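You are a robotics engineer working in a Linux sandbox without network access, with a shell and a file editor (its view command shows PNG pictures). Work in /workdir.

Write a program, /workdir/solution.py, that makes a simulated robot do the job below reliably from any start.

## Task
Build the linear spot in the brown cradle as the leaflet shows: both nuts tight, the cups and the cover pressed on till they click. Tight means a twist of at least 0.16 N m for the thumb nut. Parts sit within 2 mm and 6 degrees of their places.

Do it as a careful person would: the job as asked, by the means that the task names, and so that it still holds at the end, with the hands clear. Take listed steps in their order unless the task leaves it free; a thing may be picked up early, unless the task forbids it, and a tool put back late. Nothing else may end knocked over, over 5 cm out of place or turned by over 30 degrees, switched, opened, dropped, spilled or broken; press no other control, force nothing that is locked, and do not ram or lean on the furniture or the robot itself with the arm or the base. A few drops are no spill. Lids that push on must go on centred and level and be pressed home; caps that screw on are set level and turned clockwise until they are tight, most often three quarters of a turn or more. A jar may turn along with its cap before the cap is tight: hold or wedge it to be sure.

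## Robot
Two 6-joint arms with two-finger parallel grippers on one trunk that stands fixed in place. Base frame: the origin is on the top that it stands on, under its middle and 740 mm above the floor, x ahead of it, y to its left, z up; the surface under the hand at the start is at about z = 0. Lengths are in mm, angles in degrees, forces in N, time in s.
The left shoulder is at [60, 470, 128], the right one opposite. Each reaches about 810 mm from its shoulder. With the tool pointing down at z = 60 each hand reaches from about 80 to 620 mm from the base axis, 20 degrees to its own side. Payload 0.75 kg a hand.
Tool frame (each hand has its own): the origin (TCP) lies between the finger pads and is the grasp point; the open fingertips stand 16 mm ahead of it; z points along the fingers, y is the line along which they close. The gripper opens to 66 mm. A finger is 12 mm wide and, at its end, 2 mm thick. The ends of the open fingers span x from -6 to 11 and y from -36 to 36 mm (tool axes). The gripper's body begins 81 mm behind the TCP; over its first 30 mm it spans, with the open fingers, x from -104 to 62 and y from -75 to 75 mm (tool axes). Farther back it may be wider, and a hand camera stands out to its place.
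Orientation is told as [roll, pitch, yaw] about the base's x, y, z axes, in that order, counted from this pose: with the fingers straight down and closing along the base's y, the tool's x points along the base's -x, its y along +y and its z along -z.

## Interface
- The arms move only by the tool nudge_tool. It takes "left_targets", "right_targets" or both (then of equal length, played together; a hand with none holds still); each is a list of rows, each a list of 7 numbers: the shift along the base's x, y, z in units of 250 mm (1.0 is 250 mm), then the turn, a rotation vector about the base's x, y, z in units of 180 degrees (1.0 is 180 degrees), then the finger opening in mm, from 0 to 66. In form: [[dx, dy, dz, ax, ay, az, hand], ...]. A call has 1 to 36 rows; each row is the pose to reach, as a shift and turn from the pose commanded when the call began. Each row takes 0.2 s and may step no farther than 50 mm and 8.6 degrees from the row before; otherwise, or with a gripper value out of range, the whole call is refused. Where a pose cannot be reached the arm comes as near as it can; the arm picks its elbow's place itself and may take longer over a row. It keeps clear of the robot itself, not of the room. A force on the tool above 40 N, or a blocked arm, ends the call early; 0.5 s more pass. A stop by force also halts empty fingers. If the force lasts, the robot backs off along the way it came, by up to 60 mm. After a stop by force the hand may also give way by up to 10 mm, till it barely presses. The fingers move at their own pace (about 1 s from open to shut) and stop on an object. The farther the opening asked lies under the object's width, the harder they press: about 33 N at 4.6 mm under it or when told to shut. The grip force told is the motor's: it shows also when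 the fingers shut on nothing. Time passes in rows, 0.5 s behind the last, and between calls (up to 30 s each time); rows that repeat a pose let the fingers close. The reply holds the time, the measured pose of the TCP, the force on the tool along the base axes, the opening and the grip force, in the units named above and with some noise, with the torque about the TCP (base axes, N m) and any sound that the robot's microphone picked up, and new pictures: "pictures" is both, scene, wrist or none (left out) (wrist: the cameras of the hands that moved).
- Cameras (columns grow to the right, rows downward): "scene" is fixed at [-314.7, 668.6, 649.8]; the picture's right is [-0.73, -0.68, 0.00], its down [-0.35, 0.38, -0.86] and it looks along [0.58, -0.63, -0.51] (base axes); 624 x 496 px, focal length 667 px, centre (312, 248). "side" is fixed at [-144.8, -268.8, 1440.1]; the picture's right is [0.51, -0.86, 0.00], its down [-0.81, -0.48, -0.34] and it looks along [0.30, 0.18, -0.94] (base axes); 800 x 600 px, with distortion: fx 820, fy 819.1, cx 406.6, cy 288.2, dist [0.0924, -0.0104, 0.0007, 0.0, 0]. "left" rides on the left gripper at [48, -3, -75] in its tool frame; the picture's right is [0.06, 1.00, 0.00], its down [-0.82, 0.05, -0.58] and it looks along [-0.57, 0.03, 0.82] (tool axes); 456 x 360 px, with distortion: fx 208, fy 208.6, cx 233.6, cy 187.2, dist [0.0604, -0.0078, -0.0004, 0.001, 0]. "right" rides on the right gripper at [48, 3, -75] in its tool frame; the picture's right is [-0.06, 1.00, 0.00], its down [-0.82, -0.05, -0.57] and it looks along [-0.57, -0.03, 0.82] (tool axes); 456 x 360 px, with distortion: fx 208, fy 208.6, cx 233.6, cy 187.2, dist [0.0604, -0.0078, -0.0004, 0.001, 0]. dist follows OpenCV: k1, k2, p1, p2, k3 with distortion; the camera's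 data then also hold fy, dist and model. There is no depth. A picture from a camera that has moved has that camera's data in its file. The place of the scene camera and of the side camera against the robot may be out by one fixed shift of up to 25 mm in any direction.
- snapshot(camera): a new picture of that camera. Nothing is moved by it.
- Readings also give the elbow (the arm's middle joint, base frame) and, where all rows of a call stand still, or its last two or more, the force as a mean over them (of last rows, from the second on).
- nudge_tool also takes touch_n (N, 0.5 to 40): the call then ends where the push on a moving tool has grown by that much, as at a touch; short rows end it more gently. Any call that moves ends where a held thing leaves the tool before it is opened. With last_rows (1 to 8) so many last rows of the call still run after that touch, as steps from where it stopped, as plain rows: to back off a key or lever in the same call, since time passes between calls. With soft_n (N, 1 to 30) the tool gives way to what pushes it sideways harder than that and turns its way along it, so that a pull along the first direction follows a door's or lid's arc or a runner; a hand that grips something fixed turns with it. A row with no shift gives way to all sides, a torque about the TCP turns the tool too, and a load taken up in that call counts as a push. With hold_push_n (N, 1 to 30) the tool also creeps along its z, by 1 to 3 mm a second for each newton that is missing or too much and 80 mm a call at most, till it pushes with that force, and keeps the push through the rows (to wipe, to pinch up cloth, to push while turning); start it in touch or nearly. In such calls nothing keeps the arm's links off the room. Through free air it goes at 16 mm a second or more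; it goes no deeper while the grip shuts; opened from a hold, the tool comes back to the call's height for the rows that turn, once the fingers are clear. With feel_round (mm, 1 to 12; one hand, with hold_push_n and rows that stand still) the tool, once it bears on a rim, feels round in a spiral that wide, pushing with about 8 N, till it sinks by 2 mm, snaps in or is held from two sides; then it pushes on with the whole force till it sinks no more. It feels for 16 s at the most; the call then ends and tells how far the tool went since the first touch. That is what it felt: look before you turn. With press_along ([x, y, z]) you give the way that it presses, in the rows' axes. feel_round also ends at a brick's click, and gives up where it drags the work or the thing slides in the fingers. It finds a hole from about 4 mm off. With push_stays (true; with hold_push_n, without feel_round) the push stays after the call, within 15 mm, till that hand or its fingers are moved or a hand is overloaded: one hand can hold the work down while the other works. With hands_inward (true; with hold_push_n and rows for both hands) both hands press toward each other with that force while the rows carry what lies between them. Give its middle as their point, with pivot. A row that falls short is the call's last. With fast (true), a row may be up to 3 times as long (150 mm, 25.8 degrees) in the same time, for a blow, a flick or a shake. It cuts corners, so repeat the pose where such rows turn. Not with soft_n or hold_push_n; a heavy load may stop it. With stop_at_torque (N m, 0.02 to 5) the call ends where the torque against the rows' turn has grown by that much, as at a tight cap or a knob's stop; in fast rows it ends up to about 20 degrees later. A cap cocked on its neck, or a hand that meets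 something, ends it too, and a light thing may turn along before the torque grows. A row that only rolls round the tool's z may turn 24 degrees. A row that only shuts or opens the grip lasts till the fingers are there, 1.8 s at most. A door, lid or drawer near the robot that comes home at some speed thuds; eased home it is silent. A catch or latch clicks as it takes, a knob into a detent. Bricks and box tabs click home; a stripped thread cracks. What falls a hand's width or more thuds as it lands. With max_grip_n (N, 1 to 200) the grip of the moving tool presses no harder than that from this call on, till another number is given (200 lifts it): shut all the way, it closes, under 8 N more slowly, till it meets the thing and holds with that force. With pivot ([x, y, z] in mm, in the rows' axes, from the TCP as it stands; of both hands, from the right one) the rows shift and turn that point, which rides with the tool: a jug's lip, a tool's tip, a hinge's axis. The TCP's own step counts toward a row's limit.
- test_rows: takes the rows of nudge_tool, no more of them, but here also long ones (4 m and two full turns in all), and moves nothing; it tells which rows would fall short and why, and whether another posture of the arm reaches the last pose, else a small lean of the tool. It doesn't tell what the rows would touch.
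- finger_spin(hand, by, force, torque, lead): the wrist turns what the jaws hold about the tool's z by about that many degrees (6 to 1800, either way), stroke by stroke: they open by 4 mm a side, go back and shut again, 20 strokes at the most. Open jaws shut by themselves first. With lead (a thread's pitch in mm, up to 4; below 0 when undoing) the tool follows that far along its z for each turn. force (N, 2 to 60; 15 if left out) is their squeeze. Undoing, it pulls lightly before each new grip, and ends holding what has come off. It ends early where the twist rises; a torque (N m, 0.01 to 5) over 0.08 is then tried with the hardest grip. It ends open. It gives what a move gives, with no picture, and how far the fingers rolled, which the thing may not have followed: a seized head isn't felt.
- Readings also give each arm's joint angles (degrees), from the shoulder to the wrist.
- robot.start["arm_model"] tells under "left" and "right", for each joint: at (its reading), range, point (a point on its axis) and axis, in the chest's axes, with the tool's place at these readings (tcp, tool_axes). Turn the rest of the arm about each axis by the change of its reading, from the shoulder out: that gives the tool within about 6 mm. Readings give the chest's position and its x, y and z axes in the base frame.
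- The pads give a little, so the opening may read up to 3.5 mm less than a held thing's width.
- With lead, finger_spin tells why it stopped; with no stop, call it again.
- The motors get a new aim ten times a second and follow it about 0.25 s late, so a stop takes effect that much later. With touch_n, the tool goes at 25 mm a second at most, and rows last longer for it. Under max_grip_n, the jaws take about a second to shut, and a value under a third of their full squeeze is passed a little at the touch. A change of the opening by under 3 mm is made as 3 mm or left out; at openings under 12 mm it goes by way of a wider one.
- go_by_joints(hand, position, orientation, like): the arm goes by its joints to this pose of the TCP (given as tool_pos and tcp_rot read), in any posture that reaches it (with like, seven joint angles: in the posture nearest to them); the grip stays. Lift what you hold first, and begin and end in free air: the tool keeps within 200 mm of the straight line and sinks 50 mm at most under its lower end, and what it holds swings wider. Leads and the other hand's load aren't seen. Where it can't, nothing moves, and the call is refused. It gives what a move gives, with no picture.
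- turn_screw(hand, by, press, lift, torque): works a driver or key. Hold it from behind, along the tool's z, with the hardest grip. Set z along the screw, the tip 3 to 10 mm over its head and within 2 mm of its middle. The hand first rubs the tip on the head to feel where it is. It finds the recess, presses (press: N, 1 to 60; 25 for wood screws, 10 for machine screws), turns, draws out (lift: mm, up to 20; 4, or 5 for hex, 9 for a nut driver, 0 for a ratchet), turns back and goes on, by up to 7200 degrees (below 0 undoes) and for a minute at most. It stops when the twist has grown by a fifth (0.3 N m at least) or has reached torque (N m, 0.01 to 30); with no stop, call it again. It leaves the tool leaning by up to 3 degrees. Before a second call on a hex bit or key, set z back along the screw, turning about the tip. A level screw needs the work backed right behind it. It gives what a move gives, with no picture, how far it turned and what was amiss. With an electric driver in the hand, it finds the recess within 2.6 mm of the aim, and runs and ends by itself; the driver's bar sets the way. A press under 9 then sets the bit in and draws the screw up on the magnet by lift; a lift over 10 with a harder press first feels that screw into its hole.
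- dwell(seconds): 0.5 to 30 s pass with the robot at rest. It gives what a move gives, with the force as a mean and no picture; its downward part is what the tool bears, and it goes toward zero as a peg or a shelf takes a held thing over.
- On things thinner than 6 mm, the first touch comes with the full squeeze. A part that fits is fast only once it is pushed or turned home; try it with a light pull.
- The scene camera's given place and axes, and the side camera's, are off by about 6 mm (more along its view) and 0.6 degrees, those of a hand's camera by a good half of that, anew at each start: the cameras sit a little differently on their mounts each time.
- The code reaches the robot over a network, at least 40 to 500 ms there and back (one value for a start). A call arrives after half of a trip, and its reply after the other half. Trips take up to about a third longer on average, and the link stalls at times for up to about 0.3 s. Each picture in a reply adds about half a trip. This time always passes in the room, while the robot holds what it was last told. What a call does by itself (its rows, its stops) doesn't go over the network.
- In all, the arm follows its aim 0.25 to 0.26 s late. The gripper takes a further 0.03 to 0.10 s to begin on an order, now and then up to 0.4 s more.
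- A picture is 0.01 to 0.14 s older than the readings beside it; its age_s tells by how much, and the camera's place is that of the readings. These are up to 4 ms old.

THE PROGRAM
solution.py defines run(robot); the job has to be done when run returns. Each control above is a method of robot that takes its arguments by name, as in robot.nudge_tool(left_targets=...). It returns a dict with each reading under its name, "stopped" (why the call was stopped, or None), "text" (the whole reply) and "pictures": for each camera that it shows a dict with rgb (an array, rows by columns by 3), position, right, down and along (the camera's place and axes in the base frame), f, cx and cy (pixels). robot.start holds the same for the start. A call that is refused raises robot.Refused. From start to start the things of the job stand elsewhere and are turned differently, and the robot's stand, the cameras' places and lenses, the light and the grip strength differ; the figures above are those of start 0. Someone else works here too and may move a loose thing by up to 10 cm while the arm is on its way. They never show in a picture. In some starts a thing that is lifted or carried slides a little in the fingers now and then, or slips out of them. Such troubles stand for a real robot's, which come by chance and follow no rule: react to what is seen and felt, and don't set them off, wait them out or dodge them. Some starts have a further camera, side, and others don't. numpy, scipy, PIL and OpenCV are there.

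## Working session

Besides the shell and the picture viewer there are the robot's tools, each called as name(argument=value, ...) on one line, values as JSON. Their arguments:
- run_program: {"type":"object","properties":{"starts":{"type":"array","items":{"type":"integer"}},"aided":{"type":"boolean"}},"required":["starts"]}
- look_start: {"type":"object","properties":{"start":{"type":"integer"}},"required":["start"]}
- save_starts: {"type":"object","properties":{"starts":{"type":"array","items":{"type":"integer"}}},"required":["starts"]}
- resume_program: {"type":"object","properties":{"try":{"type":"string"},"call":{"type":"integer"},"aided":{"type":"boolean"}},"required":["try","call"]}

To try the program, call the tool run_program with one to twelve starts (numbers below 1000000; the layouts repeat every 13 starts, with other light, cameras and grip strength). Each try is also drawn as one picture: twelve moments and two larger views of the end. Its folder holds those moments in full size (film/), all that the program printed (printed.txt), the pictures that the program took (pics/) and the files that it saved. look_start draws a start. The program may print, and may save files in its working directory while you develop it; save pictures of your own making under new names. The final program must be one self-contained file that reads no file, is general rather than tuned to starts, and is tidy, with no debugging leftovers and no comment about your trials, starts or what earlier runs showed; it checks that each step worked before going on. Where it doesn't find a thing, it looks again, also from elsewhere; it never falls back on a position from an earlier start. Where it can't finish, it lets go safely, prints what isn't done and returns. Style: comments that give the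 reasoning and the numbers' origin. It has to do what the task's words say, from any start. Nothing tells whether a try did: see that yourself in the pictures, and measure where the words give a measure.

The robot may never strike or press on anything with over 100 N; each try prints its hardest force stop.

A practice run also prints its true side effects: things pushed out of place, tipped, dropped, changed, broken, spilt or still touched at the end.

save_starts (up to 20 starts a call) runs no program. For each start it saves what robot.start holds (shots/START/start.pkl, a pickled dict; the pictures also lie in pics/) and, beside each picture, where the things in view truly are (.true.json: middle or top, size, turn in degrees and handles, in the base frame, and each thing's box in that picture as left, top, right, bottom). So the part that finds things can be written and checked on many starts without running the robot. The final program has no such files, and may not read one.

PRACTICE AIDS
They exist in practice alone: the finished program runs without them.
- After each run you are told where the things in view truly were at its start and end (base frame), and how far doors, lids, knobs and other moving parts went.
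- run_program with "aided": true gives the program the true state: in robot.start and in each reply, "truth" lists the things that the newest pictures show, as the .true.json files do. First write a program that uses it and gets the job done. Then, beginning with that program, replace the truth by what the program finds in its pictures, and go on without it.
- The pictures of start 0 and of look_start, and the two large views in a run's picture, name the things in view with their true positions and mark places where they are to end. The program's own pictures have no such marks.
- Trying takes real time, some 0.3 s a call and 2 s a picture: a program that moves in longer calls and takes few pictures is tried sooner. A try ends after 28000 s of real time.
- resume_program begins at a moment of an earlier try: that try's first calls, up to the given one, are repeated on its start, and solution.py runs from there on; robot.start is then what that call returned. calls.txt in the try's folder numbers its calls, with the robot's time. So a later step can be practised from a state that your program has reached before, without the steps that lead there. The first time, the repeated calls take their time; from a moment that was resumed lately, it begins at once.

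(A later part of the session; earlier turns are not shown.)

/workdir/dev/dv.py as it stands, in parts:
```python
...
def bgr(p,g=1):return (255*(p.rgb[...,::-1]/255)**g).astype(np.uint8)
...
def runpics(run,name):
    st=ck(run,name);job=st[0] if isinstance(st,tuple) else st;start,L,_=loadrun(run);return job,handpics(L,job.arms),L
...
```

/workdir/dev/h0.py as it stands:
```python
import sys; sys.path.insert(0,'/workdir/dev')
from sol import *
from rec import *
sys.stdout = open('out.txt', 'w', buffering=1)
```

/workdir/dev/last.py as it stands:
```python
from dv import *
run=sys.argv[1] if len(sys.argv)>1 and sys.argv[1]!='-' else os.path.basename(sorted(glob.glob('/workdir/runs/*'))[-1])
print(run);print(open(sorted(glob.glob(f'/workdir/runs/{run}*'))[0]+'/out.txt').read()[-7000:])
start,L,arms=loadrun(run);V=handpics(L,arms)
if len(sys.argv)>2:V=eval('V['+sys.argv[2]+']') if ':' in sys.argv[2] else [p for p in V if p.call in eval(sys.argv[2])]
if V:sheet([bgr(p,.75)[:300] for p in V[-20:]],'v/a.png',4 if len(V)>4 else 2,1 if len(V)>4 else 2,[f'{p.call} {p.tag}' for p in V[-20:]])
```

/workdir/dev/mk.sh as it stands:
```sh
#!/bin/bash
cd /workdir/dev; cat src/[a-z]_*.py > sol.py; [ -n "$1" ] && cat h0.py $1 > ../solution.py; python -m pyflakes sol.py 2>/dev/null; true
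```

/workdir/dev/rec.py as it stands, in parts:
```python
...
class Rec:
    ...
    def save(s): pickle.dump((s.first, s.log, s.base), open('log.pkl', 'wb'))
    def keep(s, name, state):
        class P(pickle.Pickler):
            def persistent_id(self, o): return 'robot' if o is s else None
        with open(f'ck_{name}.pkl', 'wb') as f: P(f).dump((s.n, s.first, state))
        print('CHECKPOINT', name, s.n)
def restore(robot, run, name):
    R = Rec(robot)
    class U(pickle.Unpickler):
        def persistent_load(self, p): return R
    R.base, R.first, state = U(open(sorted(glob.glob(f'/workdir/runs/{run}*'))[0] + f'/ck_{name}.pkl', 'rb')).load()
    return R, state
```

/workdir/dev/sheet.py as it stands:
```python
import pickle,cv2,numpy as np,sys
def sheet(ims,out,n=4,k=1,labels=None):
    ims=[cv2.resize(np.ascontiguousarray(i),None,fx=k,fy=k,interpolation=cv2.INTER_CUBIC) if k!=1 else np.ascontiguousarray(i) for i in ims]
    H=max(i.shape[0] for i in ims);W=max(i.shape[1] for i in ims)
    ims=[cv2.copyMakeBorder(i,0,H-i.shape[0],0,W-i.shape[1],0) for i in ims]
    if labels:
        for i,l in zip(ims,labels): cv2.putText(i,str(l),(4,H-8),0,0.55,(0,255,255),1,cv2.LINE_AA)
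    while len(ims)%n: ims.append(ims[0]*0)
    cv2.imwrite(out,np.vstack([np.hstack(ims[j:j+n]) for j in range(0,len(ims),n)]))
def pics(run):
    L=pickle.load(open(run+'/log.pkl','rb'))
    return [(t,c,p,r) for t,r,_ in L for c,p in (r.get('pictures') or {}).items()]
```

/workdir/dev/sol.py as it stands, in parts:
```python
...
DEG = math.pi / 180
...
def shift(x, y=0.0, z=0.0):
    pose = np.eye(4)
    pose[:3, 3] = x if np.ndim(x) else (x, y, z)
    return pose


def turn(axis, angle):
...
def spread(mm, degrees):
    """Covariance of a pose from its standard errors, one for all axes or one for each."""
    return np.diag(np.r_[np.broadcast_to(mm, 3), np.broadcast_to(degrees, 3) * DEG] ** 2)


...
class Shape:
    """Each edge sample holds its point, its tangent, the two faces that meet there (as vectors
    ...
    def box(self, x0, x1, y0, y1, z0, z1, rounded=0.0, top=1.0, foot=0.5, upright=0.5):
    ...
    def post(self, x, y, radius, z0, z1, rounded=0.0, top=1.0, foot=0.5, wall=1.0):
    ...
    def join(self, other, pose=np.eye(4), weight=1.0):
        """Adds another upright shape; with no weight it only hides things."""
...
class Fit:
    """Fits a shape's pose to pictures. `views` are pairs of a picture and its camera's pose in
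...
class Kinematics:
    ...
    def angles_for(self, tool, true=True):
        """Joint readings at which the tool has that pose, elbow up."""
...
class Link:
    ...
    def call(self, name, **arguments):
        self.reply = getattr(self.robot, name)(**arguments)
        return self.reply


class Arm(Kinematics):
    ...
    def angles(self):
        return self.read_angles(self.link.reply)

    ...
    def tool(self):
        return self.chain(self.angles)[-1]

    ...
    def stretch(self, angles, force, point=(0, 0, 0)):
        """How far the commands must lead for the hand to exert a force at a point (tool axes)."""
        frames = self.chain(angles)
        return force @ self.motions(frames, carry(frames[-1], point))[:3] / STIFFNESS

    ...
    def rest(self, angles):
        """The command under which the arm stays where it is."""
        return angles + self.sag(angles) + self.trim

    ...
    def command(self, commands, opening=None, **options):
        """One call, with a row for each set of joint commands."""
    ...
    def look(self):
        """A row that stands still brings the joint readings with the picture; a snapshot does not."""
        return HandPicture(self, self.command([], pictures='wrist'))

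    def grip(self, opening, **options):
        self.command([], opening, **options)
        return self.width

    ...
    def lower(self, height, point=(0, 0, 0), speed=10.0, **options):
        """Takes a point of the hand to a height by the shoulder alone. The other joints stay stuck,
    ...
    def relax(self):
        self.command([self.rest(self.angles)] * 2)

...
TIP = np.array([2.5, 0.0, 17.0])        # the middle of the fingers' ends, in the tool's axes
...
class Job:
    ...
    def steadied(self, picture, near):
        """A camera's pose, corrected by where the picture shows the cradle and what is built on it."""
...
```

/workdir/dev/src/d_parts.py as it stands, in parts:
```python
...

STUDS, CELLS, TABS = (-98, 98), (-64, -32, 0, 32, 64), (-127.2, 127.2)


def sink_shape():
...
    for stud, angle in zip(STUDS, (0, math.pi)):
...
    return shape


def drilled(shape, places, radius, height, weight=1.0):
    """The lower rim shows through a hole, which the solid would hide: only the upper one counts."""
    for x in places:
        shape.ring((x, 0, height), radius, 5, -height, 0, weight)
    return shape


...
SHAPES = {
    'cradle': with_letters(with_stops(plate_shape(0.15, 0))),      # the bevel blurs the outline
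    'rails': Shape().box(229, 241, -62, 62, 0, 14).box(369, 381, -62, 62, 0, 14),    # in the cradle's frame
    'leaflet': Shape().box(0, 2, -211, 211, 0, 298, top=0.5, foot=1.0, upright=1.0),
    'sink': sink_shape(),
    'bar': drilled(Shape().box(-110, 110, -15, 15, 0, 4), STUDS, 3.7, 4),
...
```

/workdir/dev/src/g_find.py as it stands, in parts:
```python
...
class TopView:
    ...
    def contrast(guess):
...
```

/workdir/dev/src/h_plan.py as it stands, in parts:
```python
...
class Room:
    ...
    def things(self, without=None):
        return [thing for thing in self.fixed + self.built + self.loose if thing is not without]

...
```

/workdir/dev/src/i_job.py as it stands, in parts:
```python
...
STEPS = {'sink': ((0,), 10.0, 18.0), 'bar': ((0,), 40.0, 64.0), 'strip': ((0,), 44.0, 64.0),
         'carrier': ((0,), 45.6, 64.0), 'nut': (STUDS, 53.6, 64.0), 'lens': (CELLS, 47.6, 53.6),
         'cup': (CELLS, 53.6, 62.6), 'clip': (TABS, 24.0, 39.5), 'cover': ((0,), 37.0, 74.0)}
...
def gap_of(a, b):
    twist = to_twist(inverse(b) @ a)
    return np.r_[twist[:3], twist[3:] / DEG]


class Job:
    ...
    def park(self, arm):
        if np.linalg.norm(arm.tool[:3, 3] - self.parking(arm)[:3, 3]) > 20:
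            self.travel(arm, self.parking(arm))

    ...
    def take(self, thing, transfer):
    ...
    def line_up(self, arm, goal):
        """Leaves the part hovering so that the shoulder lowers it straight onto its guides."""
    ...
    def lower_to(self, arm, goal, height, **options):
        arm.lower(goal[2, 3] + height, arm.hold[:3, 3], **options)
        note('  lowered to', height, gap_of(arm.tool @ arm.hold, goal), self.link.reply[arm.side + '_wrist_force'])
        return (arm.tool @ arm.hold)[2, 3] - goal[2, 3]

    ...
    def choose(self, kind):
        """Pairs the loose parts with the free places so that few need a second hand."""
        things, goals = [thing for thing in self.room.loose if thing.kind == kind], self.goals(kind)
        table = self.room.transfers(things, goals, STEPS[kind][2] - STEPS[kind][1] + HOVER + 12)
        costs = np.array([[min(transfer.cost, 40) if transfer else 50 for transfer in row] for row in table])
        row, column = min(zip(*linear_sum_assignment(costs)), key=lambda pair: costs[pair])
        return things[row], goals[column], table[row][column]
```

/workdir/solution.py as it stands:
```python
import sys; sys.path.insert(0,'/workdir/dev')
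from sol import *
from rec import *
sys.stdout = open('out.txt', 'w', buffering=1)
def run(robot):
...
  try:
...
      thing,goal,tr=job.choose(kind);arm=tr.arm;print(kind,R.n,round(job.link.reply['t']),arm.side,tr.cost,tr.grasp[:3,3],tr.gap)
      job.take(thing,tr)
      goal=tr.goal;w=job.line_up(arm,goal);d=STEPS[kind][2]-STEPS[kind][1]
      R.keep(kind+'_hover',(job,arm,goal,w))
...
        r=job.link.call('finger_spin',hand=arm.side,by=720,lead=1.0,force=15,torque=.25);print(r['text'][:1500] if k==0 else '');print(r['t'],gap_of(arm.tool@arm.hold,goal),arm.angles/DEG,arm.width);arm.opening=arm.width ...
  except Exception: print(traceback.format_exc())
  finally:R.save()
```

View /workdir/dev/v/a.png

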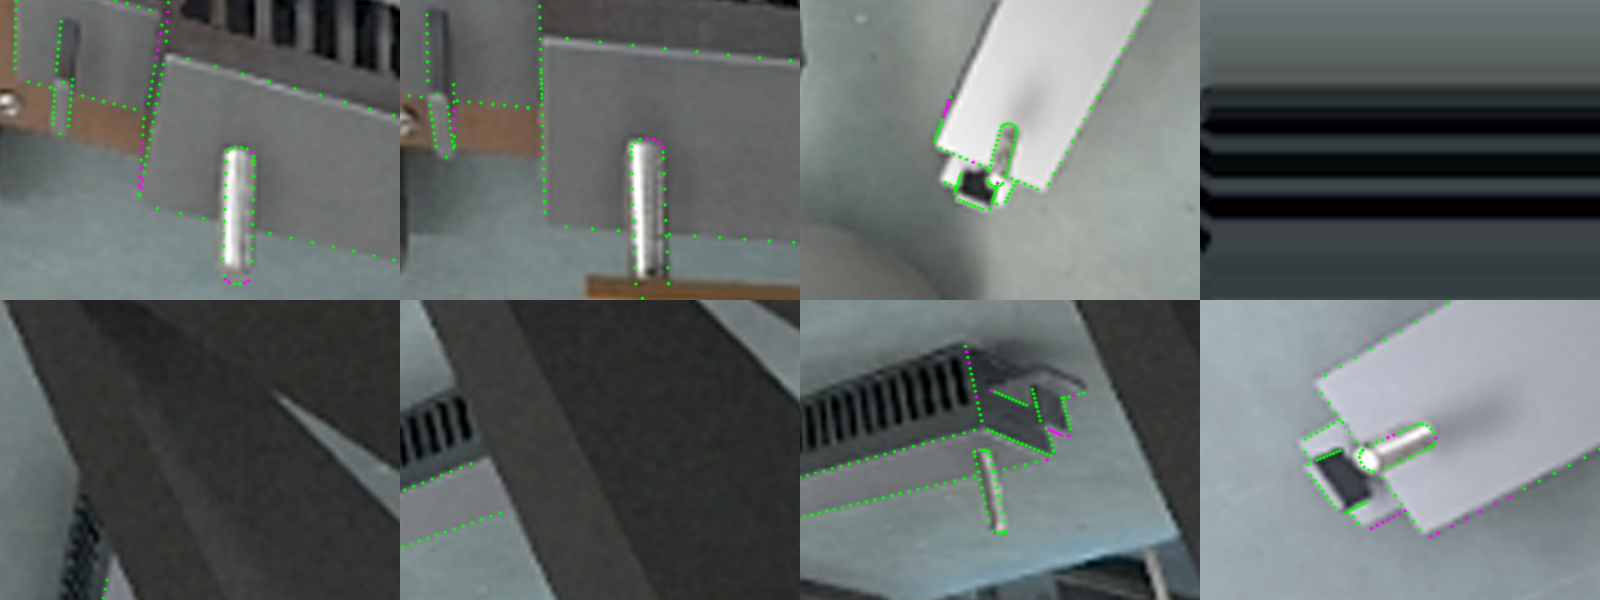

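```bash
cd /workdir/dev; python - <<'E'
p='src/d_parts.py';s=open(p).read()
a=s.index('def sink_shape');b=s.index('def drilled')
s=s[:a]+'''def sink_shape():
    """The fins hide the foot's edge. The studs' tapered tips, the ledges and the tabs have little contrast."""
    shape = Shape().box(-113, 113, -17.8, 17.8, 0, 29.7, foot=0, upright=0.3)
    for stud, angle in zip(STUDS, (0, math.pi)):
        shape.post(stud, 0, 2.5, 30, 52.5, top=0, foot=0.2)
        end = Shape().box(110, 135.2, -11, 11, 11.5, 14.5, top=0.3, foot=0, upright=0)
        shape.join(end.box(126, 128.5, -5.8, 5.8, 14.5, 29, top=0.5, foot=0, upright=0.5), turn('z', angle))
    return shape


'''+s[b:]
s=s.replace("(-127.1, 127.1)","(-127.2, 127.2)")
open(p,'w').write(s)
E
cat > x4.py <<'E'
def run(robot):
  R,job=restore(robot,'013_start0','carrier')
  for t in job.room.things():t.shape=SHAPES[t.kind]
  try:
      kind='nut';R.tag=kind
      thing,goal,tr=job.choose(kind);arm=tr.arm;print(kind,R.n,round(job.link.reply['t']),arm.side,tr.cost,tr.grasp[:3,3],tr.gap)
      job.take(thing,tr)
      goal=tr.goal;w=job.line_up(arm,goal);d=STEPS[kind][2]-STEPS[kind][1]
      R.keep(kind+'_hover',(job,arm,goal,w))
      for h in (d,d-3,d-6):job.lower_to(arm,goal,h)
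      arm.other.look();arm.look()
      job.park(arm.other);R.keep(kind+'_on',(job,arm,goal,w))
      for k in range(4):
        r=job.link.call('finger_spin',hand=arm.side,by=720,lead=1.0,force=15,torque=.25);print(r['text'][:1500] if k==0 else '');print(r['t'],gap_of(arm.tool@arm.hold,goal),arm.angles/DEG,arm.width);arm.opening=arm.width;arm.look()
  except Exception: print(traceback.format_exc())
  finally:R.save()
E
./mk.sh x4.py
```

```text
(no output)
```

resume_program(try="013_start0", call=241)

```text
start 0: the program ran to its end; ended at 885 s after 34 calls; force stops 0; side effects: ls holder is still touched; picture: runs/014_start0/film.png
truly, at the start (base frame, mm): heat sink middle [77.0, 219.0, 27.0], turned 77.0 degrees; copper bar middle [220.0, 327.0, 2.0], turned -98.0 degrees; led strip middle [362.0, 295.0, 15.0], turned -90.0 degrees; lens carrier middle [450.0, 237.0, 4.0], turned 155.0 degrees; spring clip middle [563.0, -363.0, 8.0], turned 99.0 degrees; spring clip middle [292.0, -386.0, 8.0], turned -79.0 degrees; cell lens middle [113.0, -3.0, 8.0], turned -161.0 degrees; cell lens middle [256.0, -12.0, 8.0], turned -151.0 degrees; cell lens middle [467.0, -465.0, 8.0], turned 14.0 degrees; cell lens middle [462.0, 24.0, 8.0], turned -163.0 degrees; thumb nut middle [268.0, 160.0, 7.0], turned 98.0 degrees; thumb nut middle [434.0, 72.0, 7.0], turned 114.0 degrees; glare cup middle [491.0, -43.0, 10.0], turned -69.0 degrees; glare cup middle [385.0, -164.0, 10.0], turned -94.0 degrees; glare cup middle [219.0, -342.0, 10.0], turned 174.0 degrees; glare cup middle [325.0, -279.0, 10.0], turned 169.0 degrees
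truly, at the end (base frame, mm): heat sink middle [330.0, -11.0, 37.0], turned 90.0 degrees; copper bar middle [330.0, -11.0, 42.0], turned -90.0 degrees; led strip middle [329.0, -11.0, 45.0], turned -90.0 degrees; lens carrier middle [329.0, -11.0, 50.0], turned 90.0 degrees; spring clip middle [563.0, -363.0, 8.0], turned 99.0 degrees; spring clip middle [292.0, -386.0, 8.0], turned -79.0 degrees; cell lens middle [113.0, -3.0, 8.0], turned -161.0 degrees; cell lens middle [256.0, -12.0, 8.0], turned -151.0 degrees; cell lens middle [467.0, -465.0, 8.0], turned 14.0 degrees; thumb nut middle [330.0, 87.0, 62.0], turned 76.0 degrees; thumb nut middle [434.0, 72.0, 7.0], turned 114.0 degrees; glare cup middle [491.0, -43.0, 10.0], turned -69.0 degrees; glare cup middle [385.0, -164.0, 10.0], turned -94.0 degrees; glare cup middle [219.0, -342.0, 10.0], turned 174.0 degrees; glare cup middle [325.0, -279.0, 10.0], turned 169.0 degrees; glare cup middle [265.0, -178.0, 10.0], turned -26.0 degrees
```

```bash
cd /workdir/dev; python last.py
```

```text
014_start0
nut 241 568 left 3.352037895265352 [ 0.   0.  19.5] 9.0
  refit nut [-0.77 -0.02 -0.09 -0.03 -0.21  0.02] 0.8 64
  refit nut [ 0.88 -0.11 -0.3  -0.03  0.35  0.  ] 0.81 66
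  at grasp [-0.7  -0.99  0.67  0.12 -0.3  -0.25]
  width 21.8
  in hand [ 0.27  0.4  -0.22 -0.08  0.3  -0.  ] 0.85 44 21.8
  lifted [ 0.01  0.17  0.08 -0.16  0.1  -0.04]
  in hand [ 0.37  0.06 -0.66  0.05  0.94 -0.  ] 0.85 44 21.8
  in hand [ 0.8   0.04 -0.38  0.35 -1.41 -0.  ] 0.86 45 21.8
   steadied left [ 0.22 -0.49  0.08  0.16 -0.01 -0.11] 0.9 149
   alone [-0.26  0.16 -0.28  0.12 -0.72 -0.  ] 0.89 45
  measured [-0.24  0.16 -0.3   0.09 -0.75  0.  ] 0.89 off [-1.32  0.09  2.86 -0.   -0.29  0.25]
  settled True c [-0.18  0.05 -0.26]
   steadied left [ 0.12 -0.52  0.02  0.12 -0.   -0.11] 0.91 151
   alone [ 0.08  0.12 -0.02  0.01 -0.06 -0.  ] 0.91 45
  measured [ 0.08  0.13 -0.03  0.01 -0.06 -0.  ] 0.91 off [ 0.57  0.34  3.54  0.01 -0.78  0.26]
  settled True c [-0.03 -0.25 -0.26]
CHECKPOINT nut_hover 262
  lowered to 10.399999999999999 [ 0.65  0.42 10.16  0.06 -0.52  0.21] [1.1, -1.5, 0.7]
  lowered to 7.399999999999999 [ 1.39  0.39  7.26  0.06 -0.53  0.21] [-0.3, 0.0, 1.0]
  lowered to 4.399999999999999 [ 1.44  0.48  3.77  0.01 -0.24  0.23] [0.5, 0.9, 5.1]
CHECKPOINT nut_on 267
  # 268 {'fingers rolled': 720.0, 'strokes': 7}
t: 675.4
left_tool_pos: [332.2, 88.0, 74.1]
left_tcp_rot: [3.7, 1.4, -61.0]
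left_wrist_force: [-1.4, 1.3, -0.1]
left_mean force: [-1.16, 1.64, -0.09]
left_wrist_torque: [-0.03, -0.04, 0.03]
left_grip_width: 35.3
left_gripper_force: 0.0
left_joint angles: [56.2, 26.8, 0.0, 81.7, -4.0, 72.6, -3.7]
left_elbow: [164.9, 312.9, 369.0]
right_tool_pos: [313.9, -465.7, 190.0]
right_tcp_rot: [1.0, -1.3, 1.5]
right_wrist_force: [0.4, -0.1, -0.2]
right_mean force: [-0.07, 0.33, 0.28]
right_wrist_torque: [0.03, 0.0, 0.01]
right_grip_width: 66.0
right_gripper_force: 0.0
right_joint angles: [0.1, -20.2, 0.0, 118.0, 1.1, 81.0, -1.6]
right_elbow: [12.1, -469.9, 430.1]
chest position: [-0.0, -0.2, 127.9]
chest axes: [[1.0, 0.0, 0.0], [0.0, 1.0, 0.0], [0.0, 0.0, 1.0]]
fingers rolled: 720.0
strokes: 7
675.4 [-1.49 -0.04  1.51  0.2   0.59  3.61] [-56.15  26.81  81.75   4.    72.6    3.68] 35.3
STOP 270 nut the twist at the wrist rose to the torque asked for
  # 270 {'fingers rolled': 531.0, 'strokes': 8}

766.5 [  0.79   2.26 -12.93  -0.17   0.73 -61.8 ] [-56.15  28.12  82.48   4.58  70.57  68.9 ] 66.0
STOP 272 nut the force on the tool changed by as much as was asked; the commanded pose is now the measured one
  # 272 {'fingers rolled': 0.0, 'strokes': 1}

807.9 [   1.27    0.56   -2.42   -1.04    1.28 -103.65] [-56.48  27.73  81.01   4.9   72.83 110.35] 66.0
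  # 274 {'fingers rolled': 580.0, 'strokes': 4}

884.4 [  -5.25    0.75   -2.07   -1.87    2.   -149.65] [-56.65  26.43  83.12   5.61  71.93 155.95] 65.3
```

```bash
cd /workdir/dev; cat > t.py <<'E'
from dv import *
job,V,L=runpics('014_start0','nut_on')
for c in (267,268,270,271,272,274):
    t,n,kw,r,dt=L[c-1];print(c,n,round(dt),{k:v for k,v in r.items() if (k.startswith('left') and 'elbow' not in k and 'mean' not in k) or k in('t','stopped')})
W=[p for p in V if p.call>255];print([(p.call,p.arm.side[0]) for p in W])
sheet([bgr(p,.75)[:300] for p in W],'v/a.png',4,1,[str(p.call) for p in W])
E
python t.py; tail -12 ../runs/014_start0/calls.txt | cut -c1-200; cat ../runs/014_start0/printed.txt | tail -5
```

```text
267 nudge_tool 1 {'stopped': None, 't': 618.9, 'left_tool_pos': [333.9, 85.9, 76.3], 'left_tcp_rot': [3.5, 0.8, -64.4], 'left_wrist_force': [0.1, -0.6, 5.0], 'left_wrist_torque': [0.06, 0.06, 0.02], 'left_grip_width': 21.8, 'left_gripper_force': 32.6, 'left_joint angles': [56.0, 26.6, 0.0, 81.6, -3.8, 72.2, -7.3], "left joints allow a turn about the tool's z of": [160.0, -180.0]}
268 finger_spin 53 {'stopped': None, 't': 675.4, 'left_tool_pos': [332.2, 88.0, 74.1], 'left_tcp_rot': [3.7, 1.4, -61.0], 'left_wrist_force': [-1.4, 1.3, -0.1], 'left_wrist_torque': [-0.03, -0.04, 0.03], 'left_grip_width': 35.3, 'left_gripper_force': 0.0, 'left_joint angles': [56.2, 26.8, 0.0, 81.7, -4.0, 72.6, -3.7]}
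270 finger_spin 89 {'stopped': 'the twist at the wrist rose to the torque asked for', 't': 766.5, 'left_tool_pos': [334.8, 87.3, 59.8], 'left_tcp_rot': [0.4, 4.4, -126.6], 'left_wrist_force': [-0.9, 3.2, 0.9], 'left_wrist_torque': [0.03, -0.04, -0.06], 'left_grip_width': 66.0, 'left_gripper_force': 0.0, 'left_joint angles': [56.2, 28.1, 0.0, 82.5, -4.6, 70.6, -68.9]}
271 nudge_tool 1 {'stopped': None, 't': 767.3, 'left_tool_pos': [334.8, 87.2, 59.9], 'left_tcp_rot': [0.4, 4.4, -126.6], 'left_wrist_force': [-1.6, 2.2, 0.9], 'left_wrist_torque': [0.04, -0.02, -0.06], 'left_grip_width': 66.0, 'left_gripper_force': 0.0, 'left_joint angles': [56.2, 28.1, 0.0, 82.5, -4.6, 70.6, -68.9], "left joints allow a turn about the tool's z of": [100.0, -240.0]}
272 finger_spin 27 {'stopped': 'the force on the tool changed by as much as was asked; the commanded pose is now the measured one', 't': 807.9, 'left_tool_pos': [333.8, 86.2, 70.4], 'left_tcp_rot': [-3.2, 3.8, -168.4], 'left_wrist_force': [0.2, 0.5, 0.8], 'left_wrist_torque': [-0.14, -0.03, -0.03], 'left_grip_width': 66.0, 'left_gripper_force': 0.0, 'left_joint angles': [56.5, 27.7, 0.0, 81.0, -4.9, 72.8, -110.4]}
274 finger_spin 78 {'stopped': None, 't': 884.4, 'left_tool_pos': [331.0, 92.0, 70.9], 'left_tcp_rot': [-5.5, 0.7, 145.6], 'left_wrist_force': [1.5, -2.5, 1.3], 'left_wrist_torque': [0.08, -0.02, -0.04], 'left_grip_width': 65.3, 'left_gripper_force': 0.2, 'left_joint angles': [56.7, 26.4, 0.0, 83.1, -5.6, 71.9, -156.0]}
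[(257, 'l'), (259, 'l'), (261, 'l'), (266, 'r'), (267, 'l'), (269, 'l'), (271, 'l'), (273, 'l'), (275, 'l')]
264 615.9 s nudge_tool
265 617.3 s nudge_tool
266 618.1 s nudge_tool
267 618.9 s nudge_tool
268 675.4 s finger_spin
269 676.2 s nudge_tool
270 766.5 s finger_spin
271 767.3 s nudge_tool
272 807.9 s finger_spin
273 808.7 s nudge_tool
274 884.4 s finger_spin
275 885.1 s nudge_tool
```

View /workdir/dev/v/a.png

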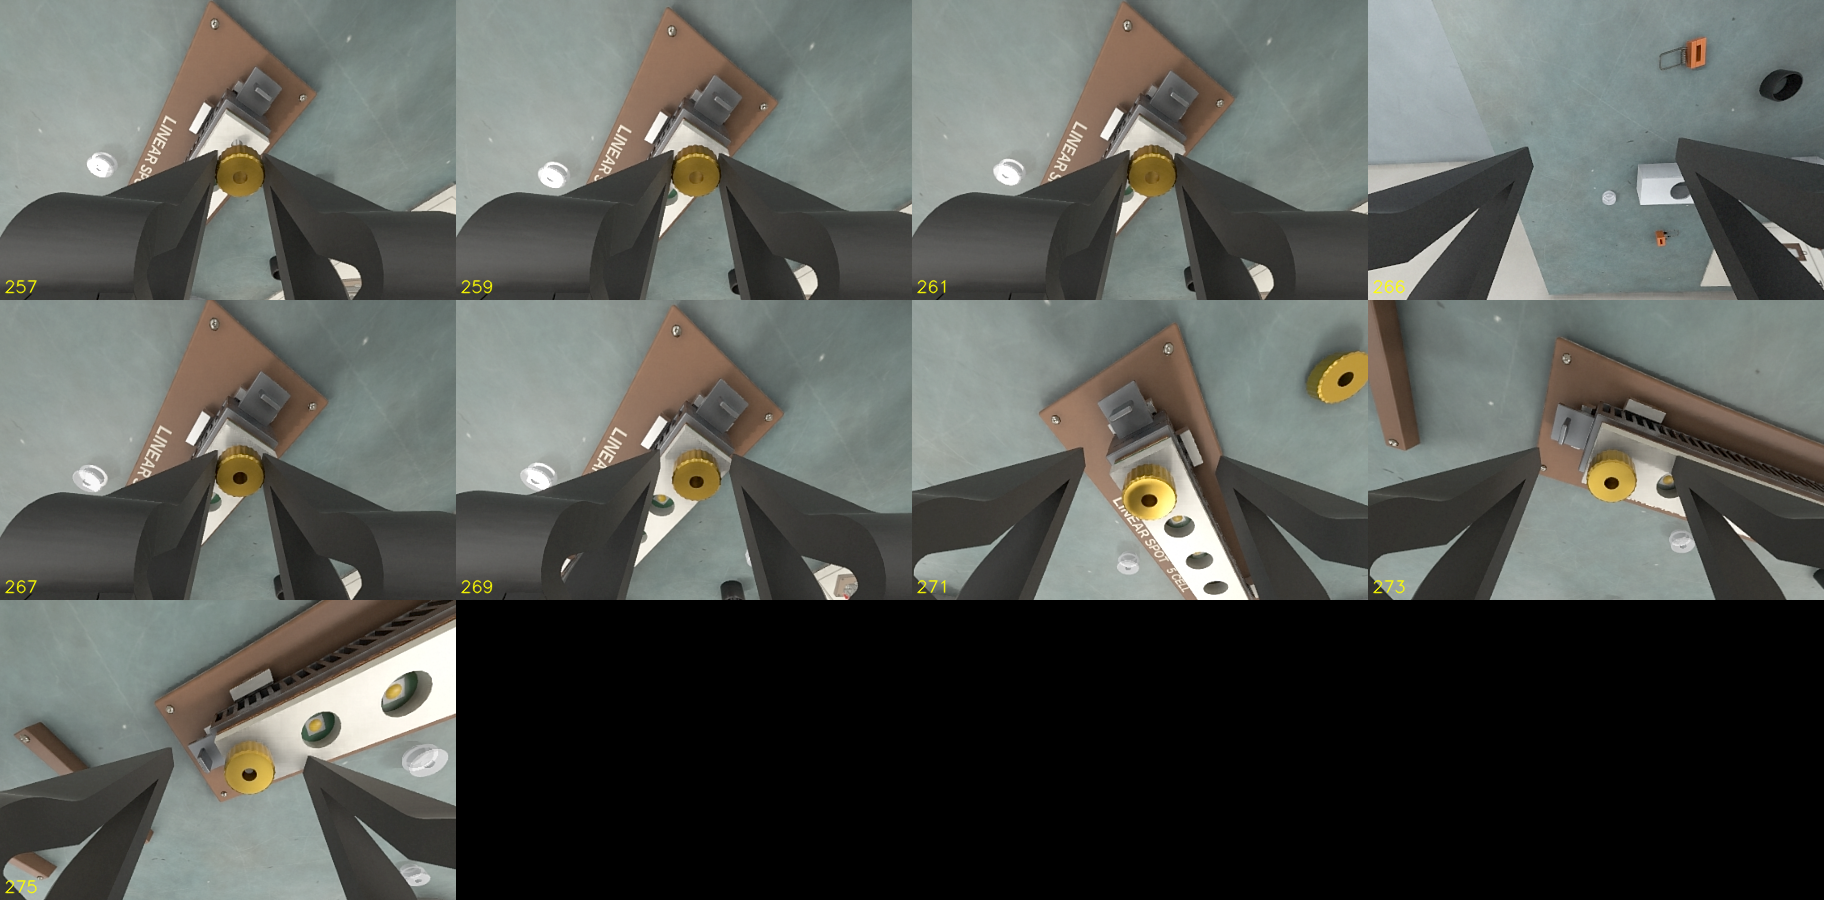

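```bash
cd /workdir/dev; cat > x4.py <<'E'
def run(robot):
  R,(job,arm,goal,w)=restore(robot,'014_start0','nut_on');R.tag='spin'
  E5=np.eye(6)[5];thing=arm.held
  def roll(base,to,step=20,**o):
    now=arm.angles_for(arm.aim,False);n=max(1,math.ceil(abs(to-now[5])/DEG/step))
    return arm.command([now+E5*(to-now[5])*k/n for k in list(range(1,n+1))+[n]*2],**o)
  def nutz():
    p=arm.look();G=goal@shift(0,0,2);f=Fit([job.steadied(p,goal[:3,3])],thing.shape,G,spread((.3,.3,3),.3),(5,3,1.5));print('   nut',gap_of(f.pose,goal),round(f.score,2))
  try:
    total=0
    arm.command([arm.rest(arm.angles)+arm.stretch(arm.angles,np.array([0,0,-2.]))]*2)
    for stroke in range(8):
      while arm.angles[5]<100*DEG:
        to=arm.angles_for(arm.aim,False)[5]+60*DEG;r=roll(None,to,10);total+=60;lag=(to-arm.angles[5])/DEG
        print(total,'lag %.2f'%lag,r['left_wrist_torque'][2],r['left_wrist_force'],gap_of(arm.tool@arm.hold,goal)[:3],arm.width)
        if lag>3:break
      arm.relax();arm.grip(30);nutz()
      if lag>1.2: 
        R.keep('tight',(job,arm,goal,w));break
      if stroke==0: arm.lower(goal[2,3]+7,TIP);arm.relax()
      roll(None,-120*DEG,22);arm.grip(0,max_grip_n=20)
  except Exception: print(traceback.format_exc())
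  finally:R.save()
E
./mk.sh x4.py
```

```text
(no output)
```

resume_program(try="014_start0", call=26, aided=true)

```text
start 0: the program ran to its end; ended at 55 s after 3 calls; force stops 0; side effects: none; picture: runs/015_start0/film.png
truly, at the start (base frame, mm): heat sink middle [77.0, 219.0, 27.0], turned 77.0 degrees; copper bar middle [220.0, 327.0, 2.0], turned -98.0 degrees; led strip middle [362.0, 295.0, 15.0], turned -90.0 degrees; lens carrier middle [450.0, 237.0, 4.0], turned 155.0 degrees; spring clip middle [563.0, -363.0, 8.0], turned 99.0 degrees; spring clip middle [292.0, -386.0, 8.0], turned -79.0 degrees; cell lens middle [113.0, -3.0, 8.0], turned -161.0 degrees; cell lens middle [256.0, -12.0, 8.0], turned -151.0 degrees; cell lens middle [467.0, -465.0, 8.0], turned 14.0 degrees; cell lens middle [462.0, 24.0, 8.0], turned -163.0 degrees; thumb nut middle [268.0, 160.0, 7.0], turned 98.0 degrees; thumb nut middle [434.0, 72.0, 7.0], turned 114.0 degrees; glare cup middle [491.0, -43.0, 10.0], turned -69.0 degrees; glare cup middle [385.0, -164.0, 10.0], turned -94.0 degrees; glare cup middle [219.0, -342.0, 10.0], turned 174.0 degrees; glare cup middle [325.0, -279.0, 10.0], turned 169.0 degrees
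truly, at the end (base frame, mm): heat sink middle [77.0, 219.0, 27.0], turned 77.0 degrees; copper bar middle [220.0, 327.0, 2.0], turned -98.0 degrees; led strip middle [362.0, 295.0, 15.0], turned -90.0 degrees; lens carrier middle [450.0, 237.0, 4.0], turned 155.0 degrees; spring clip middle [563.0, -363.0, 8.0], turned 99.0 degrees; spring clip middle [292.0, -386.0, 8.0], turned -79.0 degrees; cell lens middle [113.0, -3.0, 8.0], turned -161.0 degrees; cell lens middle [50.0, -170.0, 8.0], turned -163.0 degrees; cell lens middle [256.0, -12.0, 8.0], turned -151.0 degrees; cell lens middle [467.0, -465.0, 8.0], turned 14.0 degrees; cell lens middle [462.0, 24.0, 8.0], turned -163.0 degrees; thumb nut middle [268.0, 160.0, 7.0], turned 98.0 degrees; thumb nut middle [434.0, 72.0, 7.0], turned 114.0 degrees; glare cup middle [491.0, -43.0, 10.0], turned -69.0 degrees; glare cup middle [385.0, -164.0, 10.0], turned -94.0 degrees; glare cup middle [219.0, -342.0, 10.0], turned 174.0 degrees
```

```bash
cd /workdir; ls; ls dev dev/src; wc -l dev/src/*; cat dev/mk.sh; cat dev/h0.py; cat dev/x4.py
```

```text
dev
pics
runs
shots
solution.py
start0
dev:
__pycache__
ba.pkl
ba.py
cal0.pkl
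cal1.pkl
cal1.py
cal12.pkl
cal2.pkl
cal2.py
cam.py
cr.pkl
dv.py
e1.py
e2.py
e3.py
e4.py
e5.py
e6.py
e7.py
fitcradle.py
fitfinger.py
h0.py
inv0.pkl
inv1.pkl
inv10.pkl
inv11.pkl
inv2.pkl
inv3.pkl
inv4.pkl
inv5.pkl
inv6.pkl
inv7.pkl
inv8.pkl
inv9.pkl
last.py
lib0.py
mk.sh
o0.txt
o5.txt
plot.py
rec.py
sheet.py
sol.py
src
t.py
t2.py
t_top.py
tcal.py
true.pkl
tv.py
v
x1.py
x2.py
x3.py
x4.py
xl.py

dev/src:
a_geom.py
b_vision.py
c_arm.py
d_parts.py
e_calib.py
f_motion.py
g_find.py
h_plan.py
i_job.py
   85 dev/src/a_geom.py
  288 dev/src/b_vision.py
  151 dev/src/c_arm.py
  119 dev/src/d_parts.py
   71 dev/src/e_calib.py
  242 dev/src/f_motion.py
  125 dev/src/g_find.py
  167 dev/src/h_plan.py
  245 dev/src/i_job.py
 1493 total
#!/bin/bash
cd /workdir/dev; cat src/[a-z]_*.py > sol.py; [ -n "$1" ] && cat h0.py $1 > ../solution.py; python -m pyflakes sol.py 2>/dev/null; true
import sys; sys.path.insert(0,'/workdir/dev')
from sol import *
from rec import *
sys.stdout = open('out.txt', 'w', buffering=1)
def run(robot):
  R,(job,arm,goal,w)=restore(robot,'014_start0','nut_on');R.tag='spin'
  E5=np.eye(6)[5];thing=arm.held
  def roll(base,to,step=20,**o):
    now=arm.angles_for(arm.aim,False);n=max(1,math.ceil(abs(to-now[5])/DEG/step))
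    return arm.command([now+E5*(to-now[5])*k/n for k in list(range(1,n+1))+[n]*2],**o)
  def nutz():
    p=arm.look();G=goal@shift(0,0,2);f=Fit([job.steadied(p,goal[:3,3])],thing.shape,G,spread((.3,.3,3),.3),(5,3,1.5));print('   nut',gap_of(f.pose,goal),round(f.score,2))
  try:
    total=0
    arm.command([arm.rest(arm.angles)+arm.stretch(arm.angles,np.array([0,0,-2.]))]*2)
    for stroke in range(8):
      while arm.angles[5]<100*DEG:
        to=arm.angles_for(arm.aim,False)[5]+60*DEG;r=roll(None,to,10);total+=60;lag=(to-arm.angles[5])/DEG
        print(total,'lag %.2f'%lag,r['left_wrist_torque'][2],r['left_wrist_force'],gap_of(arm.tool@arm.hold,goal)[:3],arm.width)
        if lag>3:break
      arm.relax();arm.grip(30);nutz()
      if lag>1.2: 
        R.keep('tight',(job,arm,goal,w));break
      if stroke==0: arm.lower(goal[2,3]+7,TIP);arm.relax()
      roll(None,-120*DEG,22);arm.grip(0,max_grip_n=20)
  except Exception: print(traceback.format_exc())
  finally:R.save()
```

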